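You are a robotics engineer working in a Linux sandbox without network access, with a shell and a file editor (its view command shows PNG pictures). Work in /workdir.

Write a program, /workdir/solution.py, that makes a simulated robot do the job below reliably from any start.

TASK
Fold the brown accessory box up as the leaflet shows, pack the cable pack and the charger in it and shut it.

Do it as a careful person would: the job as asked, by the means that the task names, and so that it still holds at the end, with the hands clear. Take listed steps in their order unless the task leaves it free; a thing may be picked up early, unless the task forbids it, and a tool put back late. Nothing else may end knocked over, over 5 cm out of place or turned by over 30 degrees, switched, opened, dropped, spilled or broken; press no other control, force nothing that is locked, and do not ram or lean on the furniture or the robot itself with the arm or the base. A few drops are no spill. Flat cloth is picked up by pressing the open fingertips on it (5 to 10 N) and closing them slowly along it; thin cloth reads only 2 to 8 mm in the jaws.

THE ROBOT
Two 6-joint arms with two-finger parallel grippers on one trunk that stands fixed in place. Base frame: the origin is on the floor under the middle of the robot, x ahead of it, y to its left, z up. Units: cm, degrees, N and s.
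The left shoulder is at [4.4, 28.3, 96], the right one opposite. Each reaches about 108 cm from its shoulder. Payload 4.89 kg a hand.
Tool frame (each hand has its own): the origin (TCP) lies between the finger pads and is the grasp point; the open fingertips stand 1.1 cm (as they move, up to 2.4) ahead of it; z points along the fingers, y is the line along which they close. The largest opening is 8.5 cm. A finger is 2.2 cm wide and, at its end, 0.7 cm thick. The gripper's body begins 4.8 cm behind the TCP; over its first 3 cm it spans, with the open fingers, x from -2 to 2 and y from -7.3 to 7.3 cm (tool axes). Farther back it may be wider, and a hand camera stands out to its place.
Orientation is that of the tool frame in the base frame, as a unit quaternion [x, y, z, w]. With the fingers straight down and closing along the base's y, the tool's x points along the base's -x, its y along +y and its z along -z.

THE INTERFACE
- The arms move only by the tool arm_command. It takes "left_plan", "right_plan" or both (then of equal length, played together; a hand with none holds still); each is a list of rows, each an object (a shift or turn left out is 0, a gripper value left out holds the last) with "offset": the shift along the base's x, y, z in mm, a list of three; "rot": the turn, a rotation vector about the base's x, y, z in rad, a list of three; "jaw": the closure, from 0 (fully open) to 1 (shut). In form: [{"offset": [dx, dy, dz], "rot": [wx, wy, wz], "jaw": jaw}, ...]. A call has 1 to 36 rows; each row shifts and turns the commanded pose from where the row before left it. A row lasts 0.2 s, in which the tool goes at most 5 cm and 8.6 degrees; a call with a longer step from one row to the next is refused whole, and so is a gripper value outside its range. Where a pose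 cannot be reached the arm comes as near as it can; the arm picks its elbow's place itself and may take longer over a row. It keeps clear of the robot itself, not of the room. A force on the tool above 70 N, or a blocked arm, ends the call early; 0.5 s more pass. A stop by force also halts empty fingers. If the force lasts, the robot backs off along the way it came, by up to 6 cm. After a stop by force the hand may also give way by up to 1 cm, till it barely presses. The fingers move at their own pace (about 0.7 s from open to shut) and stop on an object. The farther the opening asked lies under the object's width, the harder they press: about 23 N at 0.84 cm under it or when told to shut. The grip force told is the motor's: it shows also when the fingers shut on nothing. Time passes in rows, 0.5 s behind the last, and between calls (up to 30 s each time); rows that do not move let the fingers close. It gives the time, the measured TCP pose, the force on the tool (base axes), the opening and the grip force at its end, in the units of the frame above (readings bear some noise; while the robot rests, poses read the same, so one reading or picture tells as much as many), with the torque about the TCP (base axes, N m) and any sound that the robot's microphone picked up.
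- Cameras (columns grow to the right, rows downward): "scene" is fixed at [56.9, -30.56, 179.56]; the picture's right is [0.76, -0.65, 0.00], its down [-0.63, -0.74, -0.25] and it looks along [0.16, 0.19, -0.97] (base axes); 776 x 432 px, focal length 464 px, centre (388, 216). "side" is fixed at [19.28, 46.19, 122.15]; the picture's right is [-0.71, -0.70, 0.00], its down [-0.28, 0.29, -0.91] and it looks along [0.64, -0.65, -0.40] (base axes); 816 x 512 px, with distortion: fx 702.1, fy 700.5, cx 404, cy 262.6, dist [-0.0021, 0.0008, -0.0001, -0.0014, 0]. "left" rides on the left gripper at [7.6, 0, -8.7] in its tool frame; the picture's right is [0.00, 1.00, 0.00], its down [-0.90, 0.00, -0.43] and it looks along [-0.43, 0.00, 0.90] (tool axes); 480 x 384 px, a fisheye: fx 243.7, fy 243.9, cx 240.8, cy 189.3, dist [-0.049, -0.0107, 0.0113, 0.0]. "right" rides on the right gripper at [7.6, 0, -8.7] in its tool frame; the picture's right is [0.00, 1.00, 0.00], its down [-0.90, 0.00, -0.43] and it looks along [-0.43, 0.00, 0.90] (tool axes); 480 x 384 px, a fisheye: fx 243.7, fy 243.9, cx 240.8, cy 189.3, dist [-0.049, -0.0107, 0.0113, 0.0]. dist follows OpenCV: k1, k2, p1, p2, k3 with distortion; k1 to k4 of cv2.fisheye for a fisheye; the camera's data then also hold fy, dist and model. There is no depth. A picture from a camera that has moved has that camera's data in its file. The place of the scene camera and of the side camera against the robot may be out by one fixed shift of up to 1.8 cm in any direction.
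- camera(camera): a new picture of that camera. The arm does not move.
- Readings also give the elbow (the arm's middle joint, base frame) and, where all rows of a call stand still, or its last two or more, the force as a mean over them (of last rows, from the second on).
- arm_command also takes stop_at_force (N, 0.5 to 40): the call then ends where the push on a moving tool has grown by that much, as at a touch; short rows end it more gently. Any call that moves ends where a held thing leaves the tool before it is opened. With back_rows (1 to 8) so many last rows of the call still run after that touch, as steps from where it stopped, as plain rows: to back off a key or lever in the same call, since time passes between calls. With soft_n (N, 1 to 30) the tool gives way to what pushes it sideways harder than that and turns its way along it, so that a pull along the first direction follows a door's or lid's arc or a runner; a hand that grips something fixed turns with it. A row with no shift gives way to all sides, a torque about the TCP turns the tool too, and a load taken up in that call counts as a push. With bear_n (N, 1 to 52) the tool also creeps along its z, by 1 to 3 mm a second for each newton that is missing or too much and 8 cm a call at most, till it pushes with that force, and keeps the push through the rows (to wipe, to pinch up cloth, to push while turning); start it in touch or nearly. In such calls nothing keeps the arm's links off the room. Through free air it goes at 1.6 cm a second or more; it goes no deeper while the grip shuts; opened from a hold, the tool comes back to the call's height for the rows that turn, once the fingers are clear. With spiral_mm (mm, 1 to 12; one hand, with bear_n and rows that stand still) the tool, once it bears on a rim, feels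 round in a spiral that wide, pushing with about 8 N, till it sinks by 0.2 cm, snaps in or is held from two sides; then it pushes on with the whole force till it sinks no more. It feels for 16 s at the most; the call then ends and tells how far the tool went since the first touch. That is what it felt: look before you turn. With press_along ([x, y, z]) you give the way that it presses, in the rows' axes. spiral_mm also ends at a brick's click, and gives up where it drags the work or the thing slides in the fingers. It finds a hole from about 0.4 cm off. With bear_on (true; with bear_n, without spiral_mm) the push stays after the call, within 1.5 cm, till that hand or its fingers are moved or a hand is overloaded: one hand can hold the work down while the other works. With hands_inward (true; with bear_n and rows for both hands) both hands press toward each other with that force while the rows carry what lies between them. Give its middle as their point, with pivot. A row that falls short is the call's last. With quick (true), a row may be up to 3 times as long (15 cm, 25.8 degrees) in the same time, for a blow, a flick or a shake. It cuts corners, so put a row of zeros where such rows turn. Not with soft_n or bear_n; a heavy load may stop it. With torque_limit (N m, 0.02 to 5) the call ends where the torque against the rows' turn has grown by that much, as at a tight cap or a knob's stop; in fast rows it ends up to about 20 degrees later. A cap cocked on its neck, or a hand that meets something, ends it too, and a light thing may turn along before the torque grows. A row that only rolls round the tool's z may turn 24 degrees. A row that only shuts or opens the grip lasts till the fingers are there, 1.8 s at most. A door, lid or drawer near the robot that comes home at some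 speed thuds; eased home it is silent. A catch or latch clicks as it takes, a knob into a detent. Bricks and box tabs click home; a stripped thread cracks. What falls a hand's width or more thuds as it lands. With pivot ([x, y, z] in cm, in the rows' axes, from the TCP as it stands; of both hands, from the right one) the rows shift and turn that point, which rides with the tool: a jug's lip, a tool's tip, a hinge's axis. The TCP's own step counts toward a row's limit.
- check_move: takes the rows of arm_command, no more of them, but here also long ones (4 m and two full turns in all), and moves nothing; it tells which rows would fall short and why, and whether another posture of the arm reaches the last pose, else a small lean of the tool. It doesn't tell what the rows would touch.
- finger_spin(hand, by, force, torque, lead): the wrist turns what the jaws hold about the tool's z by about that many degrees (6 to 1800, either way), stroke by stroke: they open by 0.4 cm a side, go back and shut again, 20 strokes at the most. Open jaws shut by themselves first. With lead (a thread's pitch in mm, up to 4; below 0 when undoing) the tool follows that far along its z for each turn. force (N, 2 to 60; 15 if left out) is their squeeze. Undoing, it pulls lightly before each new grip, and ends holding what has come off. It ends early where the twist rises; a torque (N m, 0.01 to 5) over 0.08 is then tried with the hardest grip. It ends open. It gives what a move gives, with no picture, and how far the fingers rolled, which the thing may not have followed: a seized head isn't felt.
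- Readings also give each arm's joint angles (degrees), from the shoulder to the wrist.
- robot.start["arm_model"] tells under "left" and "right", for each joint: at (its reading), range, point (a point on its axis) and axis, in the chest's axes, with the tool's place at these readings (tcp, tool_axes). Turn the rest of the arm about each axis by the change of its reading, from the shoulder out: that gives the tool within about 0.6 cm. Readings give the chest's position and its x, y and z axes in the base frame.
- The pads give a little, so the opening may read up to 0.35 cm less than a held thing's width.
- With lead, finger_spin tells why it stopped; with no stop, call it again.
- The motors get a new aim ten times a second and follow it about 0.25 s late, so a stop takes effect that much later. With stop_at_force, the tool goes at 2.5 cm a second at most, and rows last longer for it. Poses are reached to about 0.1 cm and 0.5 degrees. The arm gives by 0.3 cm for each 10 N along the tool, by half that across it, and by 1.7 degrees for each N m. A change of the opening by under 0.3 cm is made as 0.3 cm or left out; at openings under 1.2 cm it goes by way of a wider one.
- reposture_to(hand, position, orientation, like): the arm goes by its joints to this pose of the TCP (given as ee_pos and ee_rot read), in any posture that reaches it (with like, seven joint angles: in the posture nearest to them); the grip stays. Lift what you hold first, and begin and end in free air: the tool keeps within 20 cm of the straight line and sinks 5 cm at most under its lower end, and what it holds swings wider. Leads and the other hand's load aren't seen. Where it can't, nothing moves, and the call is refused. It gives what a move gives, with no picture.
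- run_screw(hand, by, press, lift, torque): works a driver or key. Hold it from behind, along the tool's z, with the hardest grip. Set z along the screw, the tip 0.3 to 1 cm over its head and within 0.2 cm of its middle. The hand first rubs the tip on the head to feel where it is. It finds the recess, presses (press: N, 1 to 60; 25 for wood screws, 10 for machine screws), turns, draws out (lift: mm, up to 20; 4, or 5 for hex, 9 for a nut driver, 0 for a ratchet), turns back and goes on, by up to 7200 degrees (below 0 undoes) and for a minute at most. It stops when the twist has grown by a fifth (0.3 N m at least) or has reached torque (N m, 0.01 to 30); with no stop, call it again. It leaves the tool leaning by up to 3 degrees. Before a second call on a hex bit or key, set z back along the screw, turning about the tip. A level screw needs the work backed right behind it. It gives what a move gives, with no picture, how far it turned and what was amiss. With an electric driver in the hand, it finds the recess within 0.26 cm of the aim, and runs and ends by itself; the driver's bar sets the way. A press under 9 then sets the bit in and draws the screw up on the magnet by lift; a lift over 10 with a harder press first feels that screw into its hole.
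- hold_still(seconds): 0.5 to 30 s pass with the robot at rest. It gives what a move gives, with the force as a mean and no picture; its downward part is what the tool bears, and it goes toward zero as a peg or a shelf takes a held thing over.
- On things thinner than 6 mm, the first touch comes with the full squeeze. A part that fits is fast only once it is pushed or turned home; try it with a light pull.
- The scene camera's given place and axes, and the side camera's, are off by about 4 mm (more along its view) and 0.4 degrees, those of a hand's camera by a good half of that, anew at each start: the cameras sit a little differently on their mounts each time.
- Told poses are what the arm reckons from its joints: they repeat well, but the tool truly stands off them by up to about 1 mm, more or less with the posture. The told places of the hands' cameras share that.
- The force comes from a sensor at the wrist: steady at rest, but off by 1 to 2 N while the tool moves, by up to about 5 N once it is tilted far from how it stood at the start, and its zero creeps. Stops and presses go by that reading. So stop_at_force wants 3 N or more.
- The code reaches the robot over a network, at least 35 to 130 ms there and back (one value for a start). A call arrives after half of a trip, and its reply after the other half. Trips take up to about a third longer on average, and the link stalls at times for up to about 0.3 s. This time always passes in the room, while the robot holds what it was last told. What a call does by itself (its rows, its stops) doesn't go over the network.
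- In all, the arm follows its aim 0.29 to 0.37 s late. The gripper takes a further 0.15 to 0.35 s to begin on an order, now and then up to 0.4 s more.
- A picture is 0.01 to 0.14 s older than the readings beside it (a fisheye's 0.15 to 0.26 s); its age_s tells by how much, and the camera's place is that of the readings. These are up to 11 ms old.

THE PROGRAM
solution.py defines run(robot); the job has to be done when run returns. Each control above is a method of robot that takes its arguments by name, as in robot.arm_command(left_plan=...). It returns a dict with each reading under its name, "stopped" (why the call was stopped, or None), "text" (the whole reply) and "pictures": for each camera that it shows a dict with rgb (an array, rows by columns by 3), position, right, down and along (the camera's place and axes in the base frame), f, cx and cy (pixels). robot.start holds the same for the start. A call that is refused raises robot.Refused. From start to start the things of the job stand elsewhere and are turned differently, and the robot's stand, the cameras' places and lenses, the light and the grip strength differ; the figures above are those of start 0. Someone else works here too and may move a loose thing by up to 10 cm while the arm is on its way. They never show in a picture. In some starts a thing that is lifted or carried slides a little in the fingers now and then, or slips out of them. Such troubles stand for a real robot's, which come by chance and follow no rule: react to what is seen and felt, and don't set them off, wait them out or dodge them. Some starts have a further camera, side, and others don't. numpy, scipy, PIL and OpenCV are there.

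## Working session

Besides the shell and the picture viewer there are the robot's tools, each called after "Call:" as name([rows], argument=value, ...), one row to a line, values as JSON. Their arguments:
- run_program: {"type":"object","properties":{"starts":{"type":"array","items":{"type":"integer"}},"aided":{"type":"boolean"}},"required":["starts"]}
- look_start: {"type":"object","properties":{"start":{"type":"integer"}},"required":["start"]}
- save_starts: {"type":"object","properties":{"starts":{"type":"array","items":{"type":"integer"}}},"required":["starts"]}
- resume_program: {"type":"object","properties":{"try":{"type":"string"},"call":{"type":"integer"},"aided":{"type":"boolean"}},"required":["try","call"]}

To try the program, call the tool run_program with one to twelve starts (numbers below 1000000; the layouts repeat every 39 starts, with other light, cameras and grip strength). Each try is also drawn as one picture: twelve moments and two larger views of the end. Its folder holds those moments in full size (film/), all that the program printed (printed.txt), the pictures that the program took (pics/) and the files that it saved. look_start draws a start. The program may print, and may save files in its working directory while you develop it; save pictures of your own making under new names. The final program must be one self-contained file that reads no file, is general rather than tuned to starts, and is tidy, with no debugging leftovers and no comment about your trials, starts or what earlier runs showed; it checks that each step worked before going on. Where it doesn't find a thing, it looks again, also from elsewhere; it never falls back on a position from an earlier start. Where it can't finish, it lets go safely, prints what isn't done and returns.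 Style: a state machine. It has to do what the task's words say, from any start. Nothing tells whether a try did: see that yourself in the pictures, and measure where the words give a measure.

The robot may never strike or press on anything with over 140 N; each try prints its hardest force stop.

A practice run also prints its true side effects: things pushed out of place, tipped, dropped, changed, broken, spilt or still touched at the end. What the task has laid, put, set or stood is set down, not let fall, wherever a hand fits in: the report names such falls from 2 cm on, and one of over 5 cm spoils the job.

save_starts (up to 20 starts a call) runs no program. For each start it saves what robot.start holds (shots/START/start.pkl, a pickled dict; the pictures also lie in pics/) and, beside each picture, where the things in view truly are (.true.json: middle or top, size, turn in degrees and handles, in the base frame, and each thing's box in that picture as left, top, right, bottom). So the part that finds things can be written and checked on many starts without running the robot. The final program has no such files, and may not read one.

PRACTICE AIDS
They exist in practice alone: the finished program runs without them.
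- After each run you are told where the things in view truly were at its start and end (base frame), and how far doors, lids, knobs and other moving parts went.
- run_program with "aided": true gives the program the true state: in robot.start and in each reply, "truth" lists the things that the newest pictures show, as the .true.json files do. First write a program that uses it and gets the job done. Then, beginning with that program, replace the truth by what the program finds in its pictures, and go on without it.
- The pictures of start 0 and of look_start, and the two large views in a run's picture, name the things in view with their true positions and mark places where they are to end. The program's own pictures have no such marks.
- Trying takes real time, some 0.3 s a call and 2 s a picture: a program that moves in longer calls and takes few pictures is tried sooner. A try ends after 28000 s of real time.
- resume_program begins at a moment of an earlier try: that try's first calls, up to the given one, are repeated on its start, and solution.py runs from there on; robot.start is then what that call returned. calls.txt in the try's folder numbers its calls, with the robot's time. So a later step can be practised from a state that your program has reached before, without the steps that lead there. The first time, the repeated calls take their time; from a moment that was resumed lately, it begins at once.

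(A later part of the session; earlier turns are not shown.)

```bash
cd /workdir && cat src/c_eyes.py
```

```text
# ------------------------------------------------------------------------------------- vision

CARD_TINT = 0.55
FLUTE_PITCH = 0.77
Outline = namedtuple("Outline", "ends parts pixels normals")


class Plan:
    """A raster over the table; rows run along x and columns along y."""

    def __init__(self, centre, half_size, step):
        self.low, self.step = np.subtract(centre[:2], half_size), step
        self.shape = tuple(int(2 * half / step) + 1 for half in half_size)

    def points(self, height):
        xy = self.low + self.step * np.moveaxis(np.indices(self.shape), 0, -1)
        return np.dstack([xy, np.full(self.shape, TABLE_Z + height)])

    def cells(self, points):
        return (points[..., :2] - self.low) / self.step

    def fill(self, clouds):
        """The union of the convex hulls of these sets of points."""
        mask = np.zeros(self.shape, np.uint8)
        for cloud in clouds:
            corners = np.round(16 * self.cells(cloud)[:, ::-1]).astype(np.int32)
            cv2.fillConvexPoly(mask, cv2.convexHull(corners), 1, shift=4)
        return mask


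class View:
    """A picture as maps whose steps do not depend on the light, with its camera.

    The mount is the camera's shift and turn, in its own axes, from where it is said to be."""

    def __init__(self, name, picture, mount):
        self.name, self.picture, self.mount = name, picture, mount
        self.axes = np.array([picture["right"], picture["down"], picture["along"]])
        colour = np.log(cv2.GaussianBlur(picture["rgb"].astype(np.float32), (0, 0), 0.7) + 10)
        self.light, self.white = colour.mean(axis=2), colour.min(axis=2)
        self.blue = colour[..., 2] - colour[..., 0]
        self.brown = -self.blue / CARD_TINT

    @property
    def position(self):
        return self.picture["position"] + self.mount[:3] @ self.axes

    def project(self, points):
        axes = Rotation.from_rotvec(np.radians(self.mount[3:])).as_matrix() @ self.axes
        local = (points - self.position) @ axes.T
        flat, depth = local[..., :2], local[..., 2:]
        if self.picture.get("model") == "fisheye":
            radius = np.linalg.norm(flat, axis=-1, keepdims=True) + 1e-9
            angle = np.minimum(np.arctan2(radius, depth), 1.5)
            flat = flat * angle * np.polyval([*self.picture["dist"][::-1], 1], angle ** 2) / radius
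        else:
            flat = flat / np.maximum(depth, 1e-3)
        focal = (self.picture["f"], self.picture.get("fy", self.picture["f"]))
        return flat * focal + (self.picture["cx"] - 0.5, self.picture["cy"] - 0.5)

    def shows(self, pixels):
        size = np.array(self.brown.shape[::-1])
        inside = np.all((pixels > 2) & (pixels < size - 3), axis=-1)
        if self.picture.get("model") == "fisheye":
            inside &= np.linalg.norm(pixels - size / 2, axis=-1) < size[0] / 2
        return inside

    @staticmethod
    def sample(image, pixels):
        return ndimage.map_coordinates(image, [pixels[..., 1], pixels[..., 0]], order=1, mode="nearest")

    def shadow(self, points):
        """The places on the table that these points hide."""
        eye = self.position
        return eye + (points - eye) * (eye[2] - TABLE_Z) / np.maximum(eye[2] - points[:, 2:], 3)

    def outline(self, box):
        """Places along the box's outline: each a part of the way between two corners, with its pixel and normal."""
        solids = box.solids()
        corners, shadows = np.concatenate(solids), [self.shadow(solid) for solid in solids]
        hulls = [first + cv2.convexHull(shadow[:, :2].astype(np.float32), returnPoints=False)
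                 for first, shadow in zip(np.cumsum([0, *map(len, solids)]), shadows)]
        ends = np.concatenate([np.hstack([hull, np.roll(hull, -1)]) for hull in hulls])
        counts = np.rint(np.linalg.norm(corners[ends[:, 1]] - corners[ends[:, 0]], axis=1) / 0.5).astype(int)
        ends = np.repeat(ends, counts, axis=0)
        parts = np.concatenate([(np.arange(count) + 0.5) / count for count in counts])
        points, onward = between(corners, ends, parts), between(corners, ends, parts + 0.01)
        pixels, shadow = self.project(points), self.shadow(points)
        plan = Plan(box.to_base(BLANK_MIDDLE), (36, 36), 0.125)
        beyond = plan.cells(shadow[:, :2] + 0.4 * square_to(self.shadow(onward) - shadow))
        free = self.shows(pixels) & (ndimage.map_coordinates(plan.fill(shadows), beyond.T, order=0) == 0)
        return Outline(ends[free], parts[free], pixels[free], square_to(pixels[free] - self.project(onward[free])))

    def contrast(self, outline, shifts=(0.0,)):
        """How much browner the picture is inside the outline than outside, for each outward shift."""
        def brown(offset):
            away = (np.array(shifts) + offset)[:, None]
            return self.sample(self.brown, outline.pixels[:, None] + outline.normals[:, None] * away)

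        return brown(-1.5) - brown(1.5)

    def edges_near(self, box, reach):
        """The outline, moved on to the card's edges that lie within reach pixels of it."""
        outline, shifts = self.outline(box), np.arange(-reach, reach + 0.1, 0.25)
        contrast = ndimage.gaussian_filter1d(self.contrast(outline, shifts), 2, mode="nearest")
        shift = shifts[contrast.argmax(axis=1)]
        found = (contrast.max(axis=1) > 0.3) & (abs(shift) < reach)
        outline = outline._replace(pixels=outline.pixels + shift[:, None] * outline.normals)
        return Outline(*(values[found] for values in outline))


def between(corners, ends, parts):
    return corners[ends[:, 0]] + parts[:, None] * (corners[ends[:, 1]] - corners[ends[:, 0]])


def square_to(vectors):
    normals = vectors[:, [1, 0]] * (1, -1)
    return normals / (np.linalg.norm(normals, axis=1, keepdims=True) + 1e-12)


def contrasts(views, box):
    return np.concatenate([view.contrast(view.outline(box)) for view in views])


def support(views, box):
    """The part of the box's outline that lies on an edge of the card."""
    found = contrasts(views, box) > 0.3
    return found.sum() / max(len(found), 100)


def evidence(views, box):
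    """What speaks for this outline, less what speaks against it."""
    return np.sum(np.clip(contrasts(views, box), 0, 0.8) - 0.3)


def fit_box(views, box, reaches, tune_mounts=False):
    """Fits the box's place and the angles of its bent panels to the card's outline in the pictures."""
    bent = [name for name in PANELS if box.angles[name] and name not in ("top", "inner")]
    mounts = list({view.name: view.mount for view in views}.values()) if tune_mounts else []
    begin = values = np.concatenate([[box.x, box.y, box.yaw], [box.angles[name] for name in bent], *mounts])
    stiffness = np.array([0, 0, 0] + [0.3] * len(bent) + [3.0] * 6 * len(mounts))

    def apply(values):
        for mount, value in zip(mounts, values[3 + len(bent):].reshape(-1, 6)):
            mount[:] = value
        return Box(*values[:3], {**box.angles, **dict(zip(bent, values[3:]))})

    def misses(values, targets):
        corners = np.concatenate(apply(values).solids())
        return np.concatenate([((view.project(between(corners, ends, parts)) - pixels) * normals).sum(axis=1)
                               for view, (ends, parts, pixels, normals) in zip(views, targets)])

    for reach in reaches:
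        targets = [view.edges_near(apply(values), reach) for view in views]
        miss = misses(values, targets)
        slopes = np.array([(misses(values + nudge, targets) - miss) / 0.01 for nudge in 0.01 * np.eye(len(values))])
        change = np.zeros(len(values))
        for scale in np.geomspace(reach, reach / 5, 6):
            weighted = slopes / (1 + ((miss + change @ slopes) / scale) ** 2)
            change = np.linalg.solve(weighted @ slopes.T + np.diag(stiffness ** 2 + 0.1),
                                     stiffness ** 2 * (begin - values) - weighted @ miss)
        values = values + change
    return apply(values)


def search_box(views, box, turns):
    """Slides the box's outline over the whole table at each of these turns and keeps the best match."""
    plan, stencil = Plan((76, -12), (36, 56), 0.5), Plan(box.to_base(BLANK_MIDDLE), (34, 34), 0.5)
    maps = []
    for view in views:
        pixels = view.project(plan.points(CARD))
        brown = view.sample(view.brown, pixels)
        brown = np.clip(brown - np.percentile(brown[view.shows(pixels)], 35), 0, 1)
        maps.append(ndimage.gaussian_filter(brown, 1) - ndimage.gaussian_filter(brown, 5))
    matches = []
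    for turn in turns:
        turned = box.placed(box.to_base(BLANK_MIDDLE), box.yaw + turn)
        masks = [stencil.fill(map(view.shadow, turned.solids())).astype(np.float32) for view in views]
        score = sum(cv2.filter2D(edges, -1, mask, borderType=cv2.BORDER_CONSTANT) for edges, mask in zip(maps, masks))
        cell = np.unravel_index(score.argmax(), score.shape)
        matches.append((score.max(), box.placed(plan.low + plan.step * np.array(cell), turned.yaw)))
    return fit_box(views, max(matches, key=lambda match: match[0])[1], (12, 8, 5, 3, 3))


def locate_box(views, box):
    """The box near where it was, or wherever else it is clearly seen better."""
    near = fit_box(views, box, (10, 6, 3))
    if support(views, near) > 0.85:
        return near
    elsewhere = search_box(views, box, range(-60, 61, 4))
    return elsewhere if support(views, elsewhere) > support(views, near) + 0.1 else near


def fluting(views, box, name):
    """How plainly the card's flutes show along those cut edges of a panel that face upward."""
    corners = np.array([(u, v, CARD / 2) for u, v in PANELS[name].outline])
    corners = box.to_base(folded(name, corners, box.angles))
    total = 0.0
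    for begin, end in zip(corners, np.roll(corners, -1, axis=0)):
        length = np.linalg.norm(end - begin)
        along, outward = (end - begin) / length, begin - corners.mean(axis=0)
        outward -= (outward @ along) * along
        if outward[2] > 0.6 * np.linalg.norm(outward):
            points = begin + np.arange(0, length, FLUTE_PITCH / 4)[:, None] * along
            for view in views:
                light = view.sample(view.light, view.project(points))
                steps = light[2:] - light[:-2]
                total += np.tanh(-steps[2:] * steps[:-2] / 0.01).sum()
    return total


def measure_panel(views, box, name):
    """Finds a panel's angle by the outline that it gives and by the flutes in its cut edge."""
    def score(angle):
        bent = box.bent({name: angle})
        return fluting(views, bent, name) + evidence(views, bent)

    low, high = (-72, 130) if name in EAR.values() else (0, 121)
    guess = max(range(low, high, 3), key=score)
    angle = max(range(max(low, guess - 2), guess + 3), key=score)
    return box.bent({name: float(angle) if abs(angle) > 4 else 0.0})


def line_strength(view, plan, ignored):
    """How strong a long line along y the picture shows at each x of the plan."""
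    pixels = view.project(plan.points(0))
    unseen = ignored | ~view.shows(pixels)
    steps = [ndimage.gaussian_filter(view.sample(image, pixels), (1.5, 10), order=(1, 0))
             for image in (view.light, view.blue)]
    strength = np.ma.median(np.ma.array(np.hypot(*steps), mask=unseen), axis=1)
    return np.ma.masked_where(unseen.mean(axis=1) > 0.75, strength)


def find_table_edge(views, box):
    """The x of the table's front edge: the last long line before the blank that all pictures show."""
    plan = Plan((60, -10), (21, 52), 0.25)
    blank = ndimage.binary_dilation(plan.fill(box.solids()), iterations=6)
    strength = np.ma.log(np.ma.array([line_strength(view, plan, blank) for view in views]) + 1e-4).mean(axis=0).filled(-9)
    x, nearest = plan.points(0)[:, 0, 0], np.concatenate(box.solids())[:, 0].min()
    lines = (strength == ndimage.maximum_filter1d(strength, 5)) & (strength > np.log(0.007)) & (x < nearest + 5)
    return x[lines].max() if lines.any() else nearest


def match_item(view, item, contour):
    """The item placed on a patch that is seen at the level of its top, and how badly it fits there."""
    middle, sizes, yaw = cv2.minAreaRect(contour)
    unfilled = 1 - cv2.contourArea(contour) / np.prod(sizes)
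    frame = Frame(*middle, yaw + 90 * (sizes[0] < sizes[1]))
    eye, top = frame.from_base(view.position), np.array(item.size[:2])
    flanks = np.maximum(abs(eye[:2]) - top / 2, 0) * item.size[2] / eye[2] * (item.colour != "white")
    x, y, _ = frame.to_base([*(-np.sign(eye[:2]) * flanks / 2), 0])
    misfit = abs(sorted(sizes, reverse=True) - top - flanks).sum() + 5 * unfilled
    return misfit, replace(item, x=x, y=y, yaw=frame.yaw, flat=True)


def patches(view, item, plan):
    """The outlines, at all levels of the item's colour, of patches about as large as one of its faces."""
    image = view.sample(getattr(view, item.colour), view.project(plan.points(item.top)))
    for level in np.arange(np.percentile(image, 5), image.max(), 0.04):
        for contour in cv2.findContours((image > level).astype(np.uint8), cv2.RETR_LIST, cv2.CHAIN_APPROX_SIMPLE)[0]:
            if 0.3 < -cv2.contourArea(contour, True) * plan.step ** 2 / np.prod(item.size[:2]) < 1.6:
                yield (plan.low + plan.step * contour[:, 0, ::-1]).astype(np.float32)


def spot_items(view, item, plan):
    """The places, best first, where the picture steadily shows the item lying flat."""
    matches = sorted((match_item(view, item, patch) for patch in patches(view, item, plan)), key=lambda match: match[0])
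    good = [found for misfit, found in matches if misfit < 2]
    return [found for found in good if sum(found.distance(other) < 1 for other in good) >= 4]


def find_item(views, item, plan):
    """The item where most pictures agree on it, as the first of them shows it; None if none does."""
    found = [patch for view in views for patch in spot_items(view, item, plan)]
    votes = [sum(patch.distance(other) < 3.5 for other in found) for patch in found]
    return found[np.argmax(votes)] if found else None


def glimpse_item(views, item, plan):
    """The item, however it leans or stands, where two cameras' rays to its colour meet; or None."""
    rays = [np.array([[*cv2.minAreaRect(patch)[0], TABLE_Z + item.top] for patch in patches(view, item, plan)])
            .reshape(-1, 3) - view.position for view in views]
    best, found = 10.0, None
    for height in np.arange(0.5, 8, 0.25):
        first, second = (view.position + ray * (TABLE_Z + height - view.position[2]) / ray[:, 2:]
                         for view, ray in zip(views, rays))
        for point in first:
            votes = np.prod([np.exp(-np.sum((points - point) ** 2, axis=1)).sum() for points in (first, second)])
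            if votes > best:
                best, found = votes, replace(item, x=point[0], y=point[1], foot=height - item.size[2], flat=False)
    return found


class Eyes:
    def __init__(self, robot):
        self.robot = robot
        self.mounts = defaultdict(lambda: np.zeros(6))

    def take(self, *names):
        return [View(name, self.robot.camera(camera=name)["pictures"][name], self.mounts[name]) for name in names]
```

```bash
cd /workdir && cat src/d_moves.py
```

```text
# ----------------------------------------------------------------------------------- folding

CREASE_TIME = 5.0


class Flap:
    """A panel that lies flat and that one hand lifts by its free edge and pushes over.

    Its frame has x from that edge toward the crease. Each further attempt meets the edge at another level."""

    def __init__(self, arms, hand, frame, hinge, azimuth, length, attempt):
        self.arms, self.hand, self.length = arms, hand, length
        self.level = (0.0, 0.12, -0.1)[attempt % 3]
        self.frame = Frame(*frame.to_base([*hinge, 0])[:2], frame.yaw + azimuth)
        self.flip = rz(180 if abs(wrapped(self.frame.yaw)) > 135 else 0)

    def touch(self, angle, radius, point=TOE, tilt=rz(0), force=(0, 0, 0), opening=None):
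        """Sets a point of the fingers on the panel's outer face as it stands at this angle."""
        at = (-radius * cosd(angle) - CARD / 2 * sind(angle), point[1],
              self.level + CARD / 2 + radius * sind(angle) - CARD / 2 * cosd(angle))
        return aim(self.hand, self.frame, at, tilt * tool(180) * self.flip,
                   self.flip.apply(np.array(point, float)), force, opening)

    def beside(self):
        return self.touch(0, self.length + 0.7, (-1.1, -1.7, 2.4), rz(3), opening=2.0)

    def lift(self, push, speed):
        """Raises the panel to 40 degrees.

        One fingertip pushes on the cut edge and draws it up a little by friction; the hand then
        rolls so that the other one takes over lower down."""
        first, second, edge = (-1.1, -1.7, 2.4), (-1.1, 1.7, 2.0), self.length
        start = np.degrees(0.55 / edge)
        beside = self.beside()
        self.arms.travel(self.hand, beside)
        self.arms.move(self.hand, beside._replace(tip=beside.tip + UP), speed=12)
        self.arms.move(self.hand, beside, speed=3)
        path = [self.touch(0, edge, first, rz(3))]
        path += [self.touch(0, edge, first, rz(3), (10, 0, -1))] * 2
        path += [self.touch(start / 2, edge, first, rx(-4) * rz(3), (push, 0, 0.5)),
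                 self.touch(start, edge, first, rx(-8) * rz(3), (push, 0, 1)),
                 self.touch(start, edge, first, rx(-8), (push, 0, 1))]
        path += [self.touch(angle, edge, second, rz(-3) * rx(-8), (push - 1, 0, 0.5))
                 for angle in (start, 10, 14, 18, 24, 30, 40)]
        self.arms.move(self.hand, *path, speed=speed)

    def push(self, angle, force):
        tilt = ry(np.interp(angle, [150, 180], [0, 5]))
        return self.touch(angle, self.length - 1.2, TOE, tilt, force * np.array([sind(angle), 0, cosd(angle)]))

    def crease(self, top, force, seconds):
        """Lifts the panel, bends it over to the top angle, keeps it there and lets it spring back."""
        self.lift(10, 20)
        path = [self.touch(50, self.length, (-1.1, 1.7, 2.0), rz(-3) * rx(-8), (9, 0, -2))]
        path += [self.touch(angle, self.length, TOE - depth * UP, force=(push, 0, -2))
                 for angle, depth, push in ((58, 0.3, 8), (66, 0.6, 7), (74, 0.9, 6), (82, 1.2, 5))]
        self.arms.move(self.hand, *path, *self.sweep(90, top, force), rest=2)
        self.let_back(top, seconds)

    def crease_again(self, now, top, force, seconds):
        """Bends a panel that already stands over once more."""
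        outside = self.touch(12, self.length + 0.8, opening=2.0)
        self.arms.travel(self.hand, outside)
        self.arms.lower(self.hand, outside, 6.5)
        self.arms.move(self.hand, *self.sweep(min(now, 80), top, force), speed=6, rest=2)
        self.let_back(top, seconds)

    def sweep(self, begin, end, force):
        return [self.push(angle, force) for angle in np.linspace(begin, end, int(abs(end - begin) / 8) + 2)]

    def let_back(self, top, seconds):
        if seconds:
            self.arms.wait(seconds)
        path = self.sweep(top, 85, 0) + [self.touch(50, self.length + 0.8)]
        self.arms.move(self.hand, *path, path[-1]._replace(tip=path[-1].tip + 6 * UP))


class Folder:
    """The two-handed moves on the box. Each takes the box's frame as it was last seen."""

    def __init__(self, arms):
        self.arms = arms

    def hold(self, hand, frame, at, lean, force):
        """Presses the box down with one hand, leaning away from the other, which looks on."""
        other = OTHER[hand]
        other_goal = vantage(other, frame, (2.5, at[1] - 17 * SIGN[hand], 20), 180)
        rotation = tool(180 - 90 * SIGN[hand], SIGN[hand] * lean)
        above = aim(hand, frame, np.add(at, UP), rotation, HEEL, opening=0.0)
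        self.arms.travel_both({hand: above, other: other_goal})
        self.arms.move(hand, above, speed=10)
        self.arms.move(hand, aim(hand, frame, at, rotation, HEEL),
                       aim(hand, frame, at, rotation, HEEL, -force * UP), speed=3)
        if not 0.4 * force < self.arms.force(hand)[2] < force + 20:
            raise Fault("the holding hand does not bear on the box as it should")

    def drag(self, hand, box, side, stations):
        """Pinches a standing side and slides the box through the given frames."""
        ends = (box.yaw, stations[-1].yaw)
        azimuth = min((-270, -90, 90, 270, 450), key=lambda a: max(abs(a + yaw - 180 + 20 * SIGN[hand]) for yaw in ends))
        at = np.array([side * 10.15, 0, 2.2])
        around = aim(hand, box, at, tool(azimuth), opening=4.0)
        self.arms.travel(hand, around)
        self.arms.lower(hand, around, 6.5)
        self.arms.grip(hand, 0.0)
        self.arms.move(hand, *[aim(hand, frame, at + 0.15 * UP, tool(azimuth)) for frame in [box] + stations],
                       aim(hand, stations[-1], at, tool(azimuth)), speed=6)
        self.arms.grip(hand, 3.5)

    def ear_aim(self, hand, box, side, end, angle):
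        """The shut fingers against the outer face of an ear that is bent by this angle."""
        radius, stand_off = 4.2, CARD / 2 + 1.1 * abs(sind(angle)) + 1.3 * abs(cosd(angle))
        at = (side * (10.15 - radius * sind(angle) + stand_off * cosd(angle)),
              end * (7.81 + radius * cosd(angle) + stand_off * sind(angle)), 2.2)
        return aim(hand, box, at, tool(180 - 90 * end), opening=0.0)

    def crease_ear(self, hand, box, side, end, top):
        begin = max(box.angles[EAR[side, end]] - 30, -65)
        path = [self.ear_aim(hand, box, side, end, angle) for angle in np.linspace(begin, top, 20)]
        back = [self.ear_aim(hand, box, side, end, angle) for angle in np.linspace(top, 65, 8)]
        self.arms.travel(hand, path[0], 8.5)
        self.arms.lower(hand, path[0], 6.2)
        self.arms.move(hand, *path, speed=8, rest=1)
        self.arms.wait(CREASE_TIME)
        self.arms.move(hand, *back, back[-1]._replace(tip=back[-1].tip + 6.3 * UP))

    def square_side(self, box, side):
        """Pushes a side that leans outward upright."""
        outside = aim(LEFT, box, (side * 13.5, 4, 4), tool(90), opening=0.0)
        self.arms.travel(LEFT, outside, 8.5)
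        self.arms.lower(LEFT, outside, 6.2)
        flank = np.array([0, -side * 1.3, 1.0])
        self.arms.move(LEFT, aim(LEFT, box, (side * 10.2, 4, 5.4), tool(90), flank, (-side * 6, 0, 0)),
                       speed=2, rest=4)
        self.arms.move(LEFT, outside, speed=5)

    @staticmethod
    def inner_wall(front, roll, radius):
        """A point on the inner wall's outer face; roll is the bend of both creases of the wall top."""
        top = np.interp(roll, [0, 70, 120, 180], [0, 60, 62, 85])
        return folded("inner", (0, 14.13 + radius, 0), {"front": front, "top": top, "inner": roll - top})

    def crease_front(self, box, attempt):
        """Raises the front wall against the ears and bends the inner wall in over them."""
        def over(front, roll, force, lean):
            point = TIP + [np.interp(front + roll + lean, [172, 188], [-1.1, 1.1]), 0, 0]
            return aim(LEFT, box, self.inner_wall(front, roll, 3.8), tool(90, lean), point,
                       force * slope(front + roll + 90))

        flap = Flap(self.arms, LEFT, box, (0, 8.15), 270, 11.1, attempt)
        flap.lift(8, 4)
        path = [flap.touch(angle, flap.length, TOE - depth * UP, ry(-lean), (3, 0, 0))
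                for angle, depth, lean in ((50, 0.6, 15), (60, 1.2, 25), (70, 1.5, 25))]
        self.arms.move(LEFT, *path, *[over(front, 8, 2, 15) for front in (75, 83, 90)], speed=3.5)
        self.arms.move(LEFT, *[over(91, roll, 6, np.interp(roll, [20, 70], [15, 0])) for roll in range(30, 141, 10)],
                       speed=2.5)
        self.arms.wait(CREASE_TIME)
        self.arms.move(LEFT, aim(LEFT, box, (0, 3, 7), tool(90)), aim(LEFT, box, (0, 5, 11), tool(90)), speed=4)

    def roll_front(self, box):
        """Takes the creased wall between the open fingers and closes it over the ears like a book."""
        def straddle(at, opening, lean, force=(0, 0, 0)):
            return aim(LEFT, box, at, tool(180, lean), np.array([0, opening / 2, tip_length(opening)]), force, opening)

        def wall(front):
            return folded("front", (0, 11.97, 0), {"front": front})

        def close(goal, speed, rest):
            # The wall gives way between the pads, which the robot may take for a lost grip.
            for _ in range(4):
                stop = self.arms.attempt({LEFT: [goal]}, speed=speed, rest=rest)
                if not stop:
                    return
                if "left the tool" not in stop:
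                    raise Fault(stop)

        self.arms.move(LEFT, aim(LEFT, box, (0, 10, 14), tool(180), opening=8.4),
                       straddle((0, 15.3, 9), 8.4, 30))
        self.arms.move(LEFT, straddle((0, 13.8, 2.6), 8.4, 30), speed=10)
        self.arms.move(LEFT, straddle((0, 11.2, 2.7), 8.4, 30),
                       *[straddle(wall(front), 8.4, lean, (0, -5, 0)) for front, lean in ((60, 30), (75, 30), (90, 35))],
                       speed=2.5)
        for opening in (7.4, 6.4, 5.5, 4.8):
            close(straddle(wall(90), opening, 35, (0, -5, 0)), 0.5, 1)
        for roll, radius, lean in ((95, 3.9, 20), (110, 4.1, 12), (125, 4.2, 6), (140, 4.3, 0),
                                   (150, 4.4, -3), (160, 4.5, -5)):
            inner = np.array([0, 7.5, 5.47]) + radius * slope(90 + roll) + CARD / 2 * slope(roll)
            opening = (8.3 - inner[1]) / cosd(lean)
            outer = inner + opening * slope(-lean)
            close(straddle(outer, opening, lean, -2 * sind(roll) * UP), 1.5, 2)
        for opening, lean in ((2.1, -4), (1.6, -2), (1.2, 0), (0.9, 0)):
            close(straddle(outer, opening, lean), 0.5, 2)
        close(self.arms.told[LEFT]._replace(opening=0.0), 1, 5)
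        thickness = self.arms.opening(LEFT)
        self.arms.grip(LEFT, 3.0)
        if not 0.6 < thickness < 1.5:
            raise Fault("the inner wall did not close on the ears")

    def press_tabs(self, box, u):
        """Presses on the wall top, so that the tabs click into their slots."""
        at = np.array([u, 7.7, WALL_HEIGHT])
        above = aim(LEFT, box, at + 1.5 * UP, tool(180), opening=0.0)
        self.arms.travel(LEFT, above, 8.5)
        self.arms.move(LEFT, above, rest=2)
        self.arms.move(LEFT, aim(LEFT, box, at, tool(180), force=-28 * UP), speed=2, rest=8)

    def lid_aim(self, box, angle, radius, lean):
        """The right fingers' toe at this angle and distance from the back wall's foot."""
        at = np.array([0, -8.15, CARD / 2]) + radius * slope(180 - angle)
        return aim(RIGHT, box, at, tool(270, -lean), TOE, opening=2.0)

    def loosen_lid(self, box):
        """Swings the flat lid up by its flap, so that it stays far enough off the table to get under it."""
        def pinch(bend, radius=2.0, opening=None):
            flap = np.interp(bend, [0, 36], [65, 50])
            at = folded("flap", (0, -28.76 - radius, CARD / 2), {"back": bend, "lid": bend, "flap": flap})
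            return aim(RIGHT, box, at, tool(180, 2 * bend + flap - 90), opening=opening)

        now = (box.angles["back"] + box.angles["lid"]) / 2
        self.arms.travel(RIGHT, pinch(now, 7, 3.0))
        self.arms.move(RIGHT, pinch(now, 6), speed=10)
        self.arms.move(RIGHT, pinch(now), speed=2.5, guard=6)
        self.arms.grip(RIGHT, 0.0)
        self.arms.move(RIGHT, *[pinch(bend) for bend in np.linspace(now, 36, 10)], speed=7)
        self.arms.wait(CREASE_TIME)
        self.arms.move(RIGHT, *[pinch(bend) for bend in (30, 25, 20)], speed=7)
        self.arms.grip(RIGHT, 3.0)
        self.arms.move(RIGHT, pinch(20, 8), speed=8)

    def push_lid(self, box, lid, force, back=90, radius=5.5):
        at = folded("lid", (0, -13.45 - radius, 0), {"back": back, "lid": lid})
        return aim(RIGHT, box, at, tool(270, -np.clip(150 - back - lid, 0, 36)), TOE, force * slope(90 - back - lid))

    def raise_lid(self, box):
        """Gets under the lid, stands the back wall up and brings the lid half way down."""
        self.arms.move(RIGHT, *[self.lid_aim(box, angle, 27, 40) for angle in (55, 40, 25, 10)])
        self.arms.move(RIGHT, *[self.lid_aim(box, angle, 18.5, np.interp(angle, [35, 65], [40, 36]))
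                                for angle in np.linspace(11, 88, 9)], speed=8)
        self.arms.move(RIGHT, self.push_lid(box, 15, 3, back=78), self.push_lid(box, 12, 4),
                       *[self.push_lid(box, lid, 4) for lid in (25, 38, 50)], speed=4)

    def tuck_lid(self, box):
        """The left hand bends the flap in behind the front wall while the right brings the lid down."""
        def tuck(lid, flap, force):
            at = folded("flap", (0, -31.3, 0), {"back": 90, "lid": lid, "flap": flap})
            return aim(LEFT, box, at, tool(90, 22), TOE, force * slope(190))

        self.arms.move(LEFT, self.arms.at_height(LEFT, 7.3), speed=6)
        self.arms.move(LEFT, aim(LEFT, box, (0, 15, 9), tool(90, 42)), aim(LEFT, box, (0, 14, 18), tool(90, 22)),
                       tuck(40, 60, 0))
        self.arms.move(LEFT, tuck(45, 60, 0), tuck(50, 62, 0), speed=3)
        steps = ((53, 72, 1), (56, 84, 2), (59, 95, 3), (63, 104, 4), (68, 104, 4), (73, 103, 4), (78, 100, 4))
        self.arms.together({LEFT: [tuck(*step) for step in steps],
                            RIGHT: [self.push_lid(box, lid + 1, 4) for lid, _, _ in steps]}, speed=2, guard=20)
        aside = self.arms.shifted(LEFT, rz(box.yaw).apply([0, 2.0, 0.3]))
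        self.arms.together({LEFT: [aside], RIGHT: [self.push_lid(box, 82, 6)]}, speed=2, guard=20)
        self.arms.move(RIGHT, self.push_lid(box, 86, 6), self.push_lid(box, 90, 3), speed=1, guard=30)
        self.arms.wait(CREASE_TIME)
```

```bash
cd /workdir && cat src/e_job.py
```

```text
# --------------------------------------------------------------------------- picking and placing

def overlap(corners, others):
    plan = Plan(corners.mean(axis=0), (9, 9), 0.1)
    return (plan.fill([corners]) & plan.fill(others)).any()


def grasp_rotation(item, azimuth, along, across):
    """The tool over an item, in the item's frame, leaning along and across the finger pads."""
    return rz(azimuth - item.yaw) * ry(along) * rx(-across) * tool(0)


def choose_grasp(item, narrow_only):
    """The most upright grasp that the left arm reaches: its lean, rotation, tip height and width."""
    home = bearing(shoulder(LEFT) - item.origin) % 360
    options = []
    for turn, width in ((0, item.size[1]), (90, item.size[0])):
        if turn and (narrow_only or width > WIDE_OPEN - 1.5):
            continue
        azimuth = home + wrapped(item.yaw + turn - home, 180)
        options += [(along + 3 * across + turn / 4, azimuth, along, across * np.sign(home - azimuth), width)
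                    for along in range(0, 37, 4) for across in range(0, 19, 3)]
    for cost, azimuth, along, across, width in sorted(options):
        rotation = grasp_rotation(item, azimuth, along, across)
        height = (item.foot + 0.45 + tip_length(width) - TIP[2] + 1.1 * sind(along)
                  + (width / 2 + 0.7) * sind(abs(across)) - 0.2 * (across != 0))
        if all(in_reach(LEFT, item.to_base([0, 0, z]), rz(item.yaw) * rotation) for z in (height, CLEAR_HEIGHT)):
            return cost, rotation, height, width
    raise Fault(f"the {item.name} is out of reach")


# ---------------------------------------------------------------------------------------- job

WORK_Y = -6.5
TABLE_PLAN = Plan((74, 2), (32, 55), 0.15)
LOOKOUTS = ((66, 25, 36), (76, 14, 26), (72, 42, 30), (56, 20, 36))
FRONT_STAGES = {"flat": (0, 0, 0), "raised": (45, 0, 0), "creased": (52, 57, 21), "hooked": (70, 70, 50),
                "locked": (90, 90, 90)}


class Job:
    """The state machine. Each state looks, does one piece of work and returns the next state."""

    def __init__(self, robot):
        self.arms = Arms(robot)
        self.eyes = Eyes(robot)
        self.folder = Folder(self.arms)
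        self.box = None
        self.work = None
        self.items = {}
        self.views = []
        self.tries = Counter()
        self.refused = robot.Refused

    def run(self):
        state = self.survey
        while state:
            try:
                state = state()
            except (Fault, self.refused) as fault:
                print(f"{state.__name__}: {fault}")
                self.let_go()
                self.count(state.__name__, 6)

    def count(self, what, most=4):
        """Counts a try at something; returns how many there were before."""
        self.tries[what] += 1
        if self.tries[what] > most:
            raise GiveUp(f"{what} failed {most} times")
        return self.tries[what] - 1

    def let_go(self):
        for hand in HANDS:
            if self.arms.grips(hand):
                self.arms.grip(hand, min(self.arms.opening(hand) + 1.5, WIDE_OPEN))
        for _ in range(3):
            if not self.arms.attempt({hand: [self.arms.at_height(hand, 20)] for hand in HANDS}, speed=8):
                break

    # ---- looking

    def facing(self):
        """The box's frame, turned round if need be so that v points to the robot's left."""
        return Frame(self.box.x, self.box.y, wrapped(self.box.yaw, 180))

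    def overlook(self, frame, left, right, azimuths=(180, 180)):
        self.arms.travel_both({hand: vantage(hand, frame, at, azimuth)
                               for hand, at, azimuth in zip(HANDS, (left, right), azimuths)}, 14)
        self.views = self.eyes.take(*HANDS)
        return self.views

    def look(self, *panels, shapes=({},), v=0):
        """Finds the box, picks the best of the shapes that it may have and measures the given panels."""
        for u, height in ((2.5, 21), (-4, 28), (6, 24)):
            views = self.overlook(self.facing(), (u, v + 10.5, height), (u, v - 10.5, height))
            box = max((locate_box(views, self.box.bent(shape)) for shape in shapes), key=lambda box: support(views, box))
            for name in panels:
                box = measure_panel(views, box, name)
            box = fit_box(views, box, (4, 2))
            if support(views, box) > 0.6:
                moved, self.box = box.distance(self.box), box
                if moved < 4:
                    return
        raise Fault("the box is not seen as it should be")

    def reach_over(self, goal):
        """Brings the left hand above a goal, with the right one out of its way."""
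        aside = vantage(RIGHT, Frame(), (66, min(goal.tip[1], WORK_Y) - 28, 24), 180)
        self.arms.travel_both({LEFT: goal, RIGHT: aside})

    def seek(self, item):
        """Finds an item in the last pictures, or else from further places."""
        found = find_item(self.views, item, TABLE_PLAN)
        for place in LOOKOUTS:
            if found is None:
                self.reach_over(vantage(LEFT, Frame(), place, 180))
                self.views = self.eyes.take(LEFT, "scene")
                found = find_item(self.views, item, TABLE_PLAN)
        if found is None:
            raise GiveUp(f"the {item.name} is nowhere to be seen")
        self.items[item.name] = self.grounded(found)

    def grounded(self, item):
        return replace(item, foot=CARD if self.is_inside(item) else 0.0)

    def hold(self, hand, at, lean=25, force=34):
        """Presses the box down and makes sure that it still lies where it was seen."""
        self.folder.hold(hand, self.facing(), at, lean, force)
        seen = locate_box(self.eyes.take(OTHER[hand]), self.box)
        if seen.distance(self.box) > 0.8 or abs(wrapped(seen.yaw - self.box.yaw)) > 3:
            raise Fault("the box has moved")
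        self.box = replace(seen, angles=self.box.angles)

    # ---- arranging the place of work

    def stations(self):
        """The frames through which the blank slides to the place of work, clear of what stands behind."""
        turn = wrapped(self.box.yaw)
        outline = self.box.from_base(np.concatenate(self.box.solids())) - BLANK_MIDDLE
        begin, end = self.box.to_base(BLANK_MIDDLE), self.work.to_base(BLANK_MIDDLE)
        frames = []
        for part in np.linspace(0, 1, 4 + int(abs(turn) / 8)):
            yaw = turn * (1 - part)
            x = min(end[0], end[0] + 22 - rz(yaw).apply(outline)[:, 0].max())
            frames.append(self.box.placed(np.array([x, begin[1] + part * (end[1] - begin[1])]), yaw))
        return frames

    def in_the_way(self, item):
        corners = item.footprint()
        for frame in [self.box] + self.stations():
            u, v, _ = frame.from_base(corners).T
            if u.min() < 19.5 and u.max() > -19.5 and v.min() < 24.5 and v.max() > -36:
                return True
        return choose_grasp(item, False)[0] > 0

    def put_aside(self, item):
        self.count(f"putting the {item.name} aside", 6)
        places = [replace(item, x=self.work.x + dx, y=WORK_Y + dy, yaw=180, foot=0.0)
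                  for dy in (30, 36, 42) for dx in (-3, 3, 9, 14)]
        free = [place for place in places if not self.in_the_way(place) and place.distance(self.other(item)) > 11.5]
        if not free:
            raise GiveUp(f"there is no room to put the {item.name} aside")
        self.carry(item.name, min(free, key=item.distance), 3.0, False)

    def slide_box(self, side):
        self.count("sliding the box into place", 6)
        self.box.yaw = wrapped(self.box.yaw)
        self.arms.travel(LEFT, aim(LEFT, self.work, (0, 30, 21), tool(180)))
        self.folder.drag(RIGHT, self.box, side, self.stations())
        self.box = replace(self.box, x=self.work.x, y=self.work.y, yaw=self.work.yaw)

    def nearer_side(self):
        return -1 if abs(wrapped(self.box.yaw)) < 90 else 1

    def prepare(self, *panels, **how):
        """Looks, clears the items away and, once it can be gripped by a side, slides the box into place."""
        while True:
            self.look(*panels, **how)
            blocking = []
            if self.box.angles["front"] < 80:
                for item in list(self.items.values()):
                    self.seek(item)
                blocking = [item for item in self.items.values() if self.in_the_way(item)]
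            astray = self.box.distance(self.work) > 2.5 or abs(wrapped(self.box.yaw)) > 5
            if blocking:
                self.put_aside(max(blocking, key=lambda item: item.y))
            elif astray and self.box.angles[SIDE[self.nearer_side()]] > 75:
                self.slide_box(self.nearer_side())
            else:
                return

    # ---- states

    def survey(self):
        """Finds the blank, the table's edge and the items, and how the hand cameras sit on their mounts."""
        x, y, height = LOOKOUTS[self.count("finding the blank")]
        self.eyes.mounts.clear()
        wide = self.overlook(Frame(), (x, y, height), (x, y - 60, height))
        self.box = search_box(wide, Box(x, y - 30), range(0, 360, 4))
        if support(wide, self.box) < 0.5:
            raise Fault("the blank is not seen")
        self.work = Frame(np.clip(find_table_edge(wide, self.box) + 10.5, 60, 76), WORK_Y, 0)
        for item in ITEMS:
            self.seek(item)
        views = (wide + self.overlook(self.facing(), (-3, 9, 19), (-3, -16, 19), (90, 270))
                 + self.overlook(self.facing(), (2.5, 10.5, 21), (2.5, -10.5, 21)))
        self.box = fit_box(views, self.box, (8, 5, 3, 3, 2), tune_mounts=True)
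        if any(locate_box([view], self.box).distance(self.box) > 0.3 for view in views):
            raise Fault("the blank has moved between the pictures")
        return self.fold_sides

    def fold_sides(self):
        self.prepare(*SIDE.values())
        nearer = self.nearer_side()
        for side in (nearer, -nearer):
            now = self.box.angles[SIDE[side]]
            if now < 84:
                attempt = self.count(f"folding the {SIDE[side]}", 5)
                away = -side * nearer
                self.hold(LEFT, (0, 4.6, CARD))
                flap = Flap(self.arms, RIGHT, self.facing(), (away * 10.15, -4), 90 + 90 * away, 5.32, attempt)
                if now < 35:
                    flap.crease(158, 8, CREASE_TIME)
                else:
                    flap.crease_again(now, 164, 10, CREASE_TIME)
                self.box = self.box.bent({SIDE[side]: 90, EAR[side, 1]: -38, EAR[side, -1]: -38})
                return self.fold_sides
        return self.fold_ears

    def fold_ears(self):
        self.prepare(*SIDE.values(), *EAR.values())
        for end, hand in ((-1, RIGHT), (1, LEFT)):
            sides = [side for side in (1, -1) if self.box.angles[EAR[side, end]] < 78]
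            if sides:
                self.hold(OTHER[hand], (0, -4 * end, CARD))
                for side in sides:
                    top = 150 + 5 * self.count(f"folding the {EAR[side, end]}")
                    self.folder.crease_ear(hand, self.box, side, end, top)
                    self.box = self.box.bent({EAR[side, end]: 85})
                return self.fold_ears
        sides = [side for side in (-1, 1) if self.box.angles[SIDE[side]] < 88]
        if not sides or self.tries["standing the sides upright"] == 2:
            return self.fold_front
        self.count("standing the sides upright")
        self.hold(RIGHT, (0, -4, CARD))
        for side in sides:
            self.folder.square_side(self.box, side)
        return self.fold_ears

    def fold_front(self):
        self.prepare("front", shapes=[dict(zip(("front", "top", "inner"), stage)) for stage in FRONT_STAGES.values()])
        now = self.box.angles["front"]
        if now > 85:
            return self.fold_wings
        self.hold(RIGHT, (0, -4, CARD))
        if now < 30 or not self.box.angles["top"]:
            self.folder.crease_front(self.box, self.count("raising the front wall", 5))
        else:
            self.count("locking the front wall")
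            self.folder.roll_front(self.box)
            for u in (0, -5.5, 5.5):
                self.folder.press_tabs(self.box, u)
                if self.arms.clicks >= 2:
                    break
        return self.fold_front

    def fold_wings(self):
        self.prepare(*WING.values(), "flap", v=-12.5)
        for side in (-1, 1):
            now = self.box.angles[WING[side]]
            if now < 90:
                attempt = self.count(f"folding the {WING[side]}", 5)
                self.hold(LEFT, (-side * 1.5, -19.4, CARD), 30)
                flap = Flap(self.arms, RIGHT, self.box, (side * 9.7, -24), 90 + 90 * side, 4.55, attempt)
                if now < 35:
                    flap.crease(163, 3, CREASE_TIME)
                else:
                    flap.crease_again(now, 172, 4, CREASE_TIME)
                self.box = self.box.bent({WING[side]: 95})
                return self.fold_wings
        if self.box.angles["flap"] < 35:
            attempt = self.count("folding the flap", 5)
            self.hold(LEFT, (0, -16, CARD), 30)
            # The flap is only bent a little: its spring is what holds the lid shut.
            Flap(self.arms, RIGHT, self.box, (0, -28.76), 90, 4.55, attempt).crease(116, 3, 0)
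            self.box = self.box.bent({"flap": 58})
            return self.fold_wings
        return self.pack

    def pack(self):
        self.prepare()
        self.take_stock()
        for name, item in self.items.items():
            if self.is_packed(item):
                continue
            self.count(f"packing the {name}", 10)
            if item.flat and self.hand_fits(item):
                self.carry(name, self.berth(item), WALL_HEIGHT + 1.5, True)
            elif not self.is_inside(item):
                self.nudge(item, item.origin + rz(self.box.yaw).apply([0, 8, 0]))
            elif self.is_inside(self.other(item)):
                self.nudge(item, self.berth(item).origin)
            else:
                self.nudge(item, self.box.to_base([0, -1.2, 0]))
            return self.pack
        return self.shut

    def shut(self):
        self.look(shapes=[{"back": back, "lid": lid} for back, lid in ((88, 92), (86, 80), (70, 60), (55, 50),
                                                                        (35, 30), (15, 20), (0, 0))])
        if self.box.angles["back"] + self.box.angles["lid"] > 172:
            return None
        self.count("shutting the lid")
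        self.hold(LEFT, (0, 7.8, WALL_HEIGHT), 45, 20)
        if self.box.angles["back"] < 10:
            self.folder.loosen_lid(self.box)
        self.folder.raise_lid(self.box)
        self.folder.tuck_lid(self.box)
        self.box = self.box.bent({"flap": 85})
        return self.shut

    # ---- handling the things to pack

    def other(self, item):
        return next(other for other in self.items.values() if other.name != item.name)

    def berth(self, item):
        u, v, yaw = PACKED[item.name]
        x, y, _ = self.box.to_base((u, v, 0))
        return replace(item, x=x, y=y, yaw=self.box.yaw + yaw, foot=CARD)

    def is_inside(self, item):
        u, v, _ = self.box.from_base(item.origin)
        return abs(u) < 10 and -29 < v < 8

    def is_packed(self, item):
        """Whether it lies flat in the box, clear of the lid's wings and flap and of the other item's place."""
        other = self.other(item)
        taken = self.berth(other).rectangle(other.size[0] + 1, 7.5)
        u, v, _ = self.box.from_base(item.footprint()).T
        return (item.flat and abs(u).max() < 8.6 and -7.6 < v.min() and v.max() < 6.2
                and (self.is_inside(other) or not overlap(item.footprint(), [taken])))

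    def hand_fits(self, item):
        walls = [solid for solid in self.box.solids() if solid[:, 2].max() > TABLE_Z + 3]
        return not (overlap(item.rectangle(4.4, 14.2), walls)
                    or overlap(item.rectangle(2.6, 8.4), [self.other(item).footprint()]))

    def take_stock(self):
        """Finds both items in or before the box, and whether they lie flat."""
        views, plan = self.views, Plan(self.box.to_base((3, 13, 0)), (17, 27), 0.15)
        for item in list(self.items.values()):
            lying, anyhow = find_item(views, item, plan), glimpse_item(views, item, plan)
            if anyhow and (lying is None or anyhow.foot > 1.2):
                self.items[item.name] = replace(anyhow, foot=item.foot)
            else:
                self.seek(item)

    def nudge(self, item, goal):
        """Lays the shut fingertips on an item that cannot be gripped as it lies and slides it toward a goal."""
        above = aim(LEFT, Frame(item.x, item.y), 9 * UP, tool(180), opening=0.0)
        self.reach_over(above)
        self.arms.attempt({LEFT: [self.arms.at_height(LEFT, 1.0)]}, speed=1.5, guard=4)
        self.arms.attempt({LEFT: [self.arms.shifted(LEFT, -0.1 * UP),
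                                  self.arms.shifted(LEFT, goal - item.origin - 0.1 * UP)]}, speed=2.5, guard=15)

    def set_down(self, place, rotation, height, lift):
        """Lowers the held item till it touches; returns whether that was on the ground of this place."""
        self.arms.move(LEFT, self.arms.at_height(LEFT, height + lift),
                       aim(LEFT, place, (height + lift) * UP, rotation), speed=15)
        ground = aim(LEFT, place, (height + place.foot - 0.1) * UP, rotation)
        self.arms.attempt({LEFT: [ground]}, speed=2, guard=5)
        return self.arms.told[LEFT].tip[2] < ground.tip[2] + 1.5 or not self.arms.grips(LEFT)

    def sight(self, name, narrow_only):
        """Brings the open left hand over an item and looks till it is seen right below."""
        for _ in range(4):
            item = self.items[name]
            above = aim(LEFT, item, (0, 0, 0), choose_grasp(item, narrow_only)[1], opening=WIDE_OPEN)
            self.reach_over(above)
            self.views = self.eyes.take(LEFT)
            seen = find_item(self.views, item, Plan(item.origin, (12, 12), 0.08))
            if seen is None:
                self.seek(item)
                continue
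            self.items[name] = self.grounded(seen)
            if item.distance(seen) < 2 and abs(wrapped(item.yaw - seen.yaw, 180)) < 15:
                return self.items[name]
        raise Fault(f"the {name} is not seen where it was")

    def carry(self, name, place, lift, narrow_only):
        item = self.sight(name, narrow_only)
        _, rotation, height, width = choose_grasp(item, narrow_only)
        around = aim(LEFT, item, height * UP, rotation, opening=width + 1.9)
        self.arms.travel(LEFT, around)
        self.arms.lower(LEFT, around, item.foot + item.size[2] + 1)
        self.arms.grip(LEFT, width - 0.7)
        if abs(self.arms.opening(LEFT) - width + 0.1) > 0.45:
            raise Fault(f"the {name} is not between the fingers")
        azimuth = attitude(rotation)[2]
        place = replace(place, yaw=170 + wrapped(place.yaw + azimuth - 170, 180) - azimuth)
        height -= item.foot
        if self.set_down(place, rotation, height, lift):
            self.items[name] = place
        else:
            self.set_down(item, rotation, height, lift)
        self.arms.grip(LEFT, width + 1.0)


def run(robot):
    job = Job(robot)
    try:
        job.run()
    except GiveUp as reason:
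        print(f"Not done: {reason}")
        job.let_go()
```

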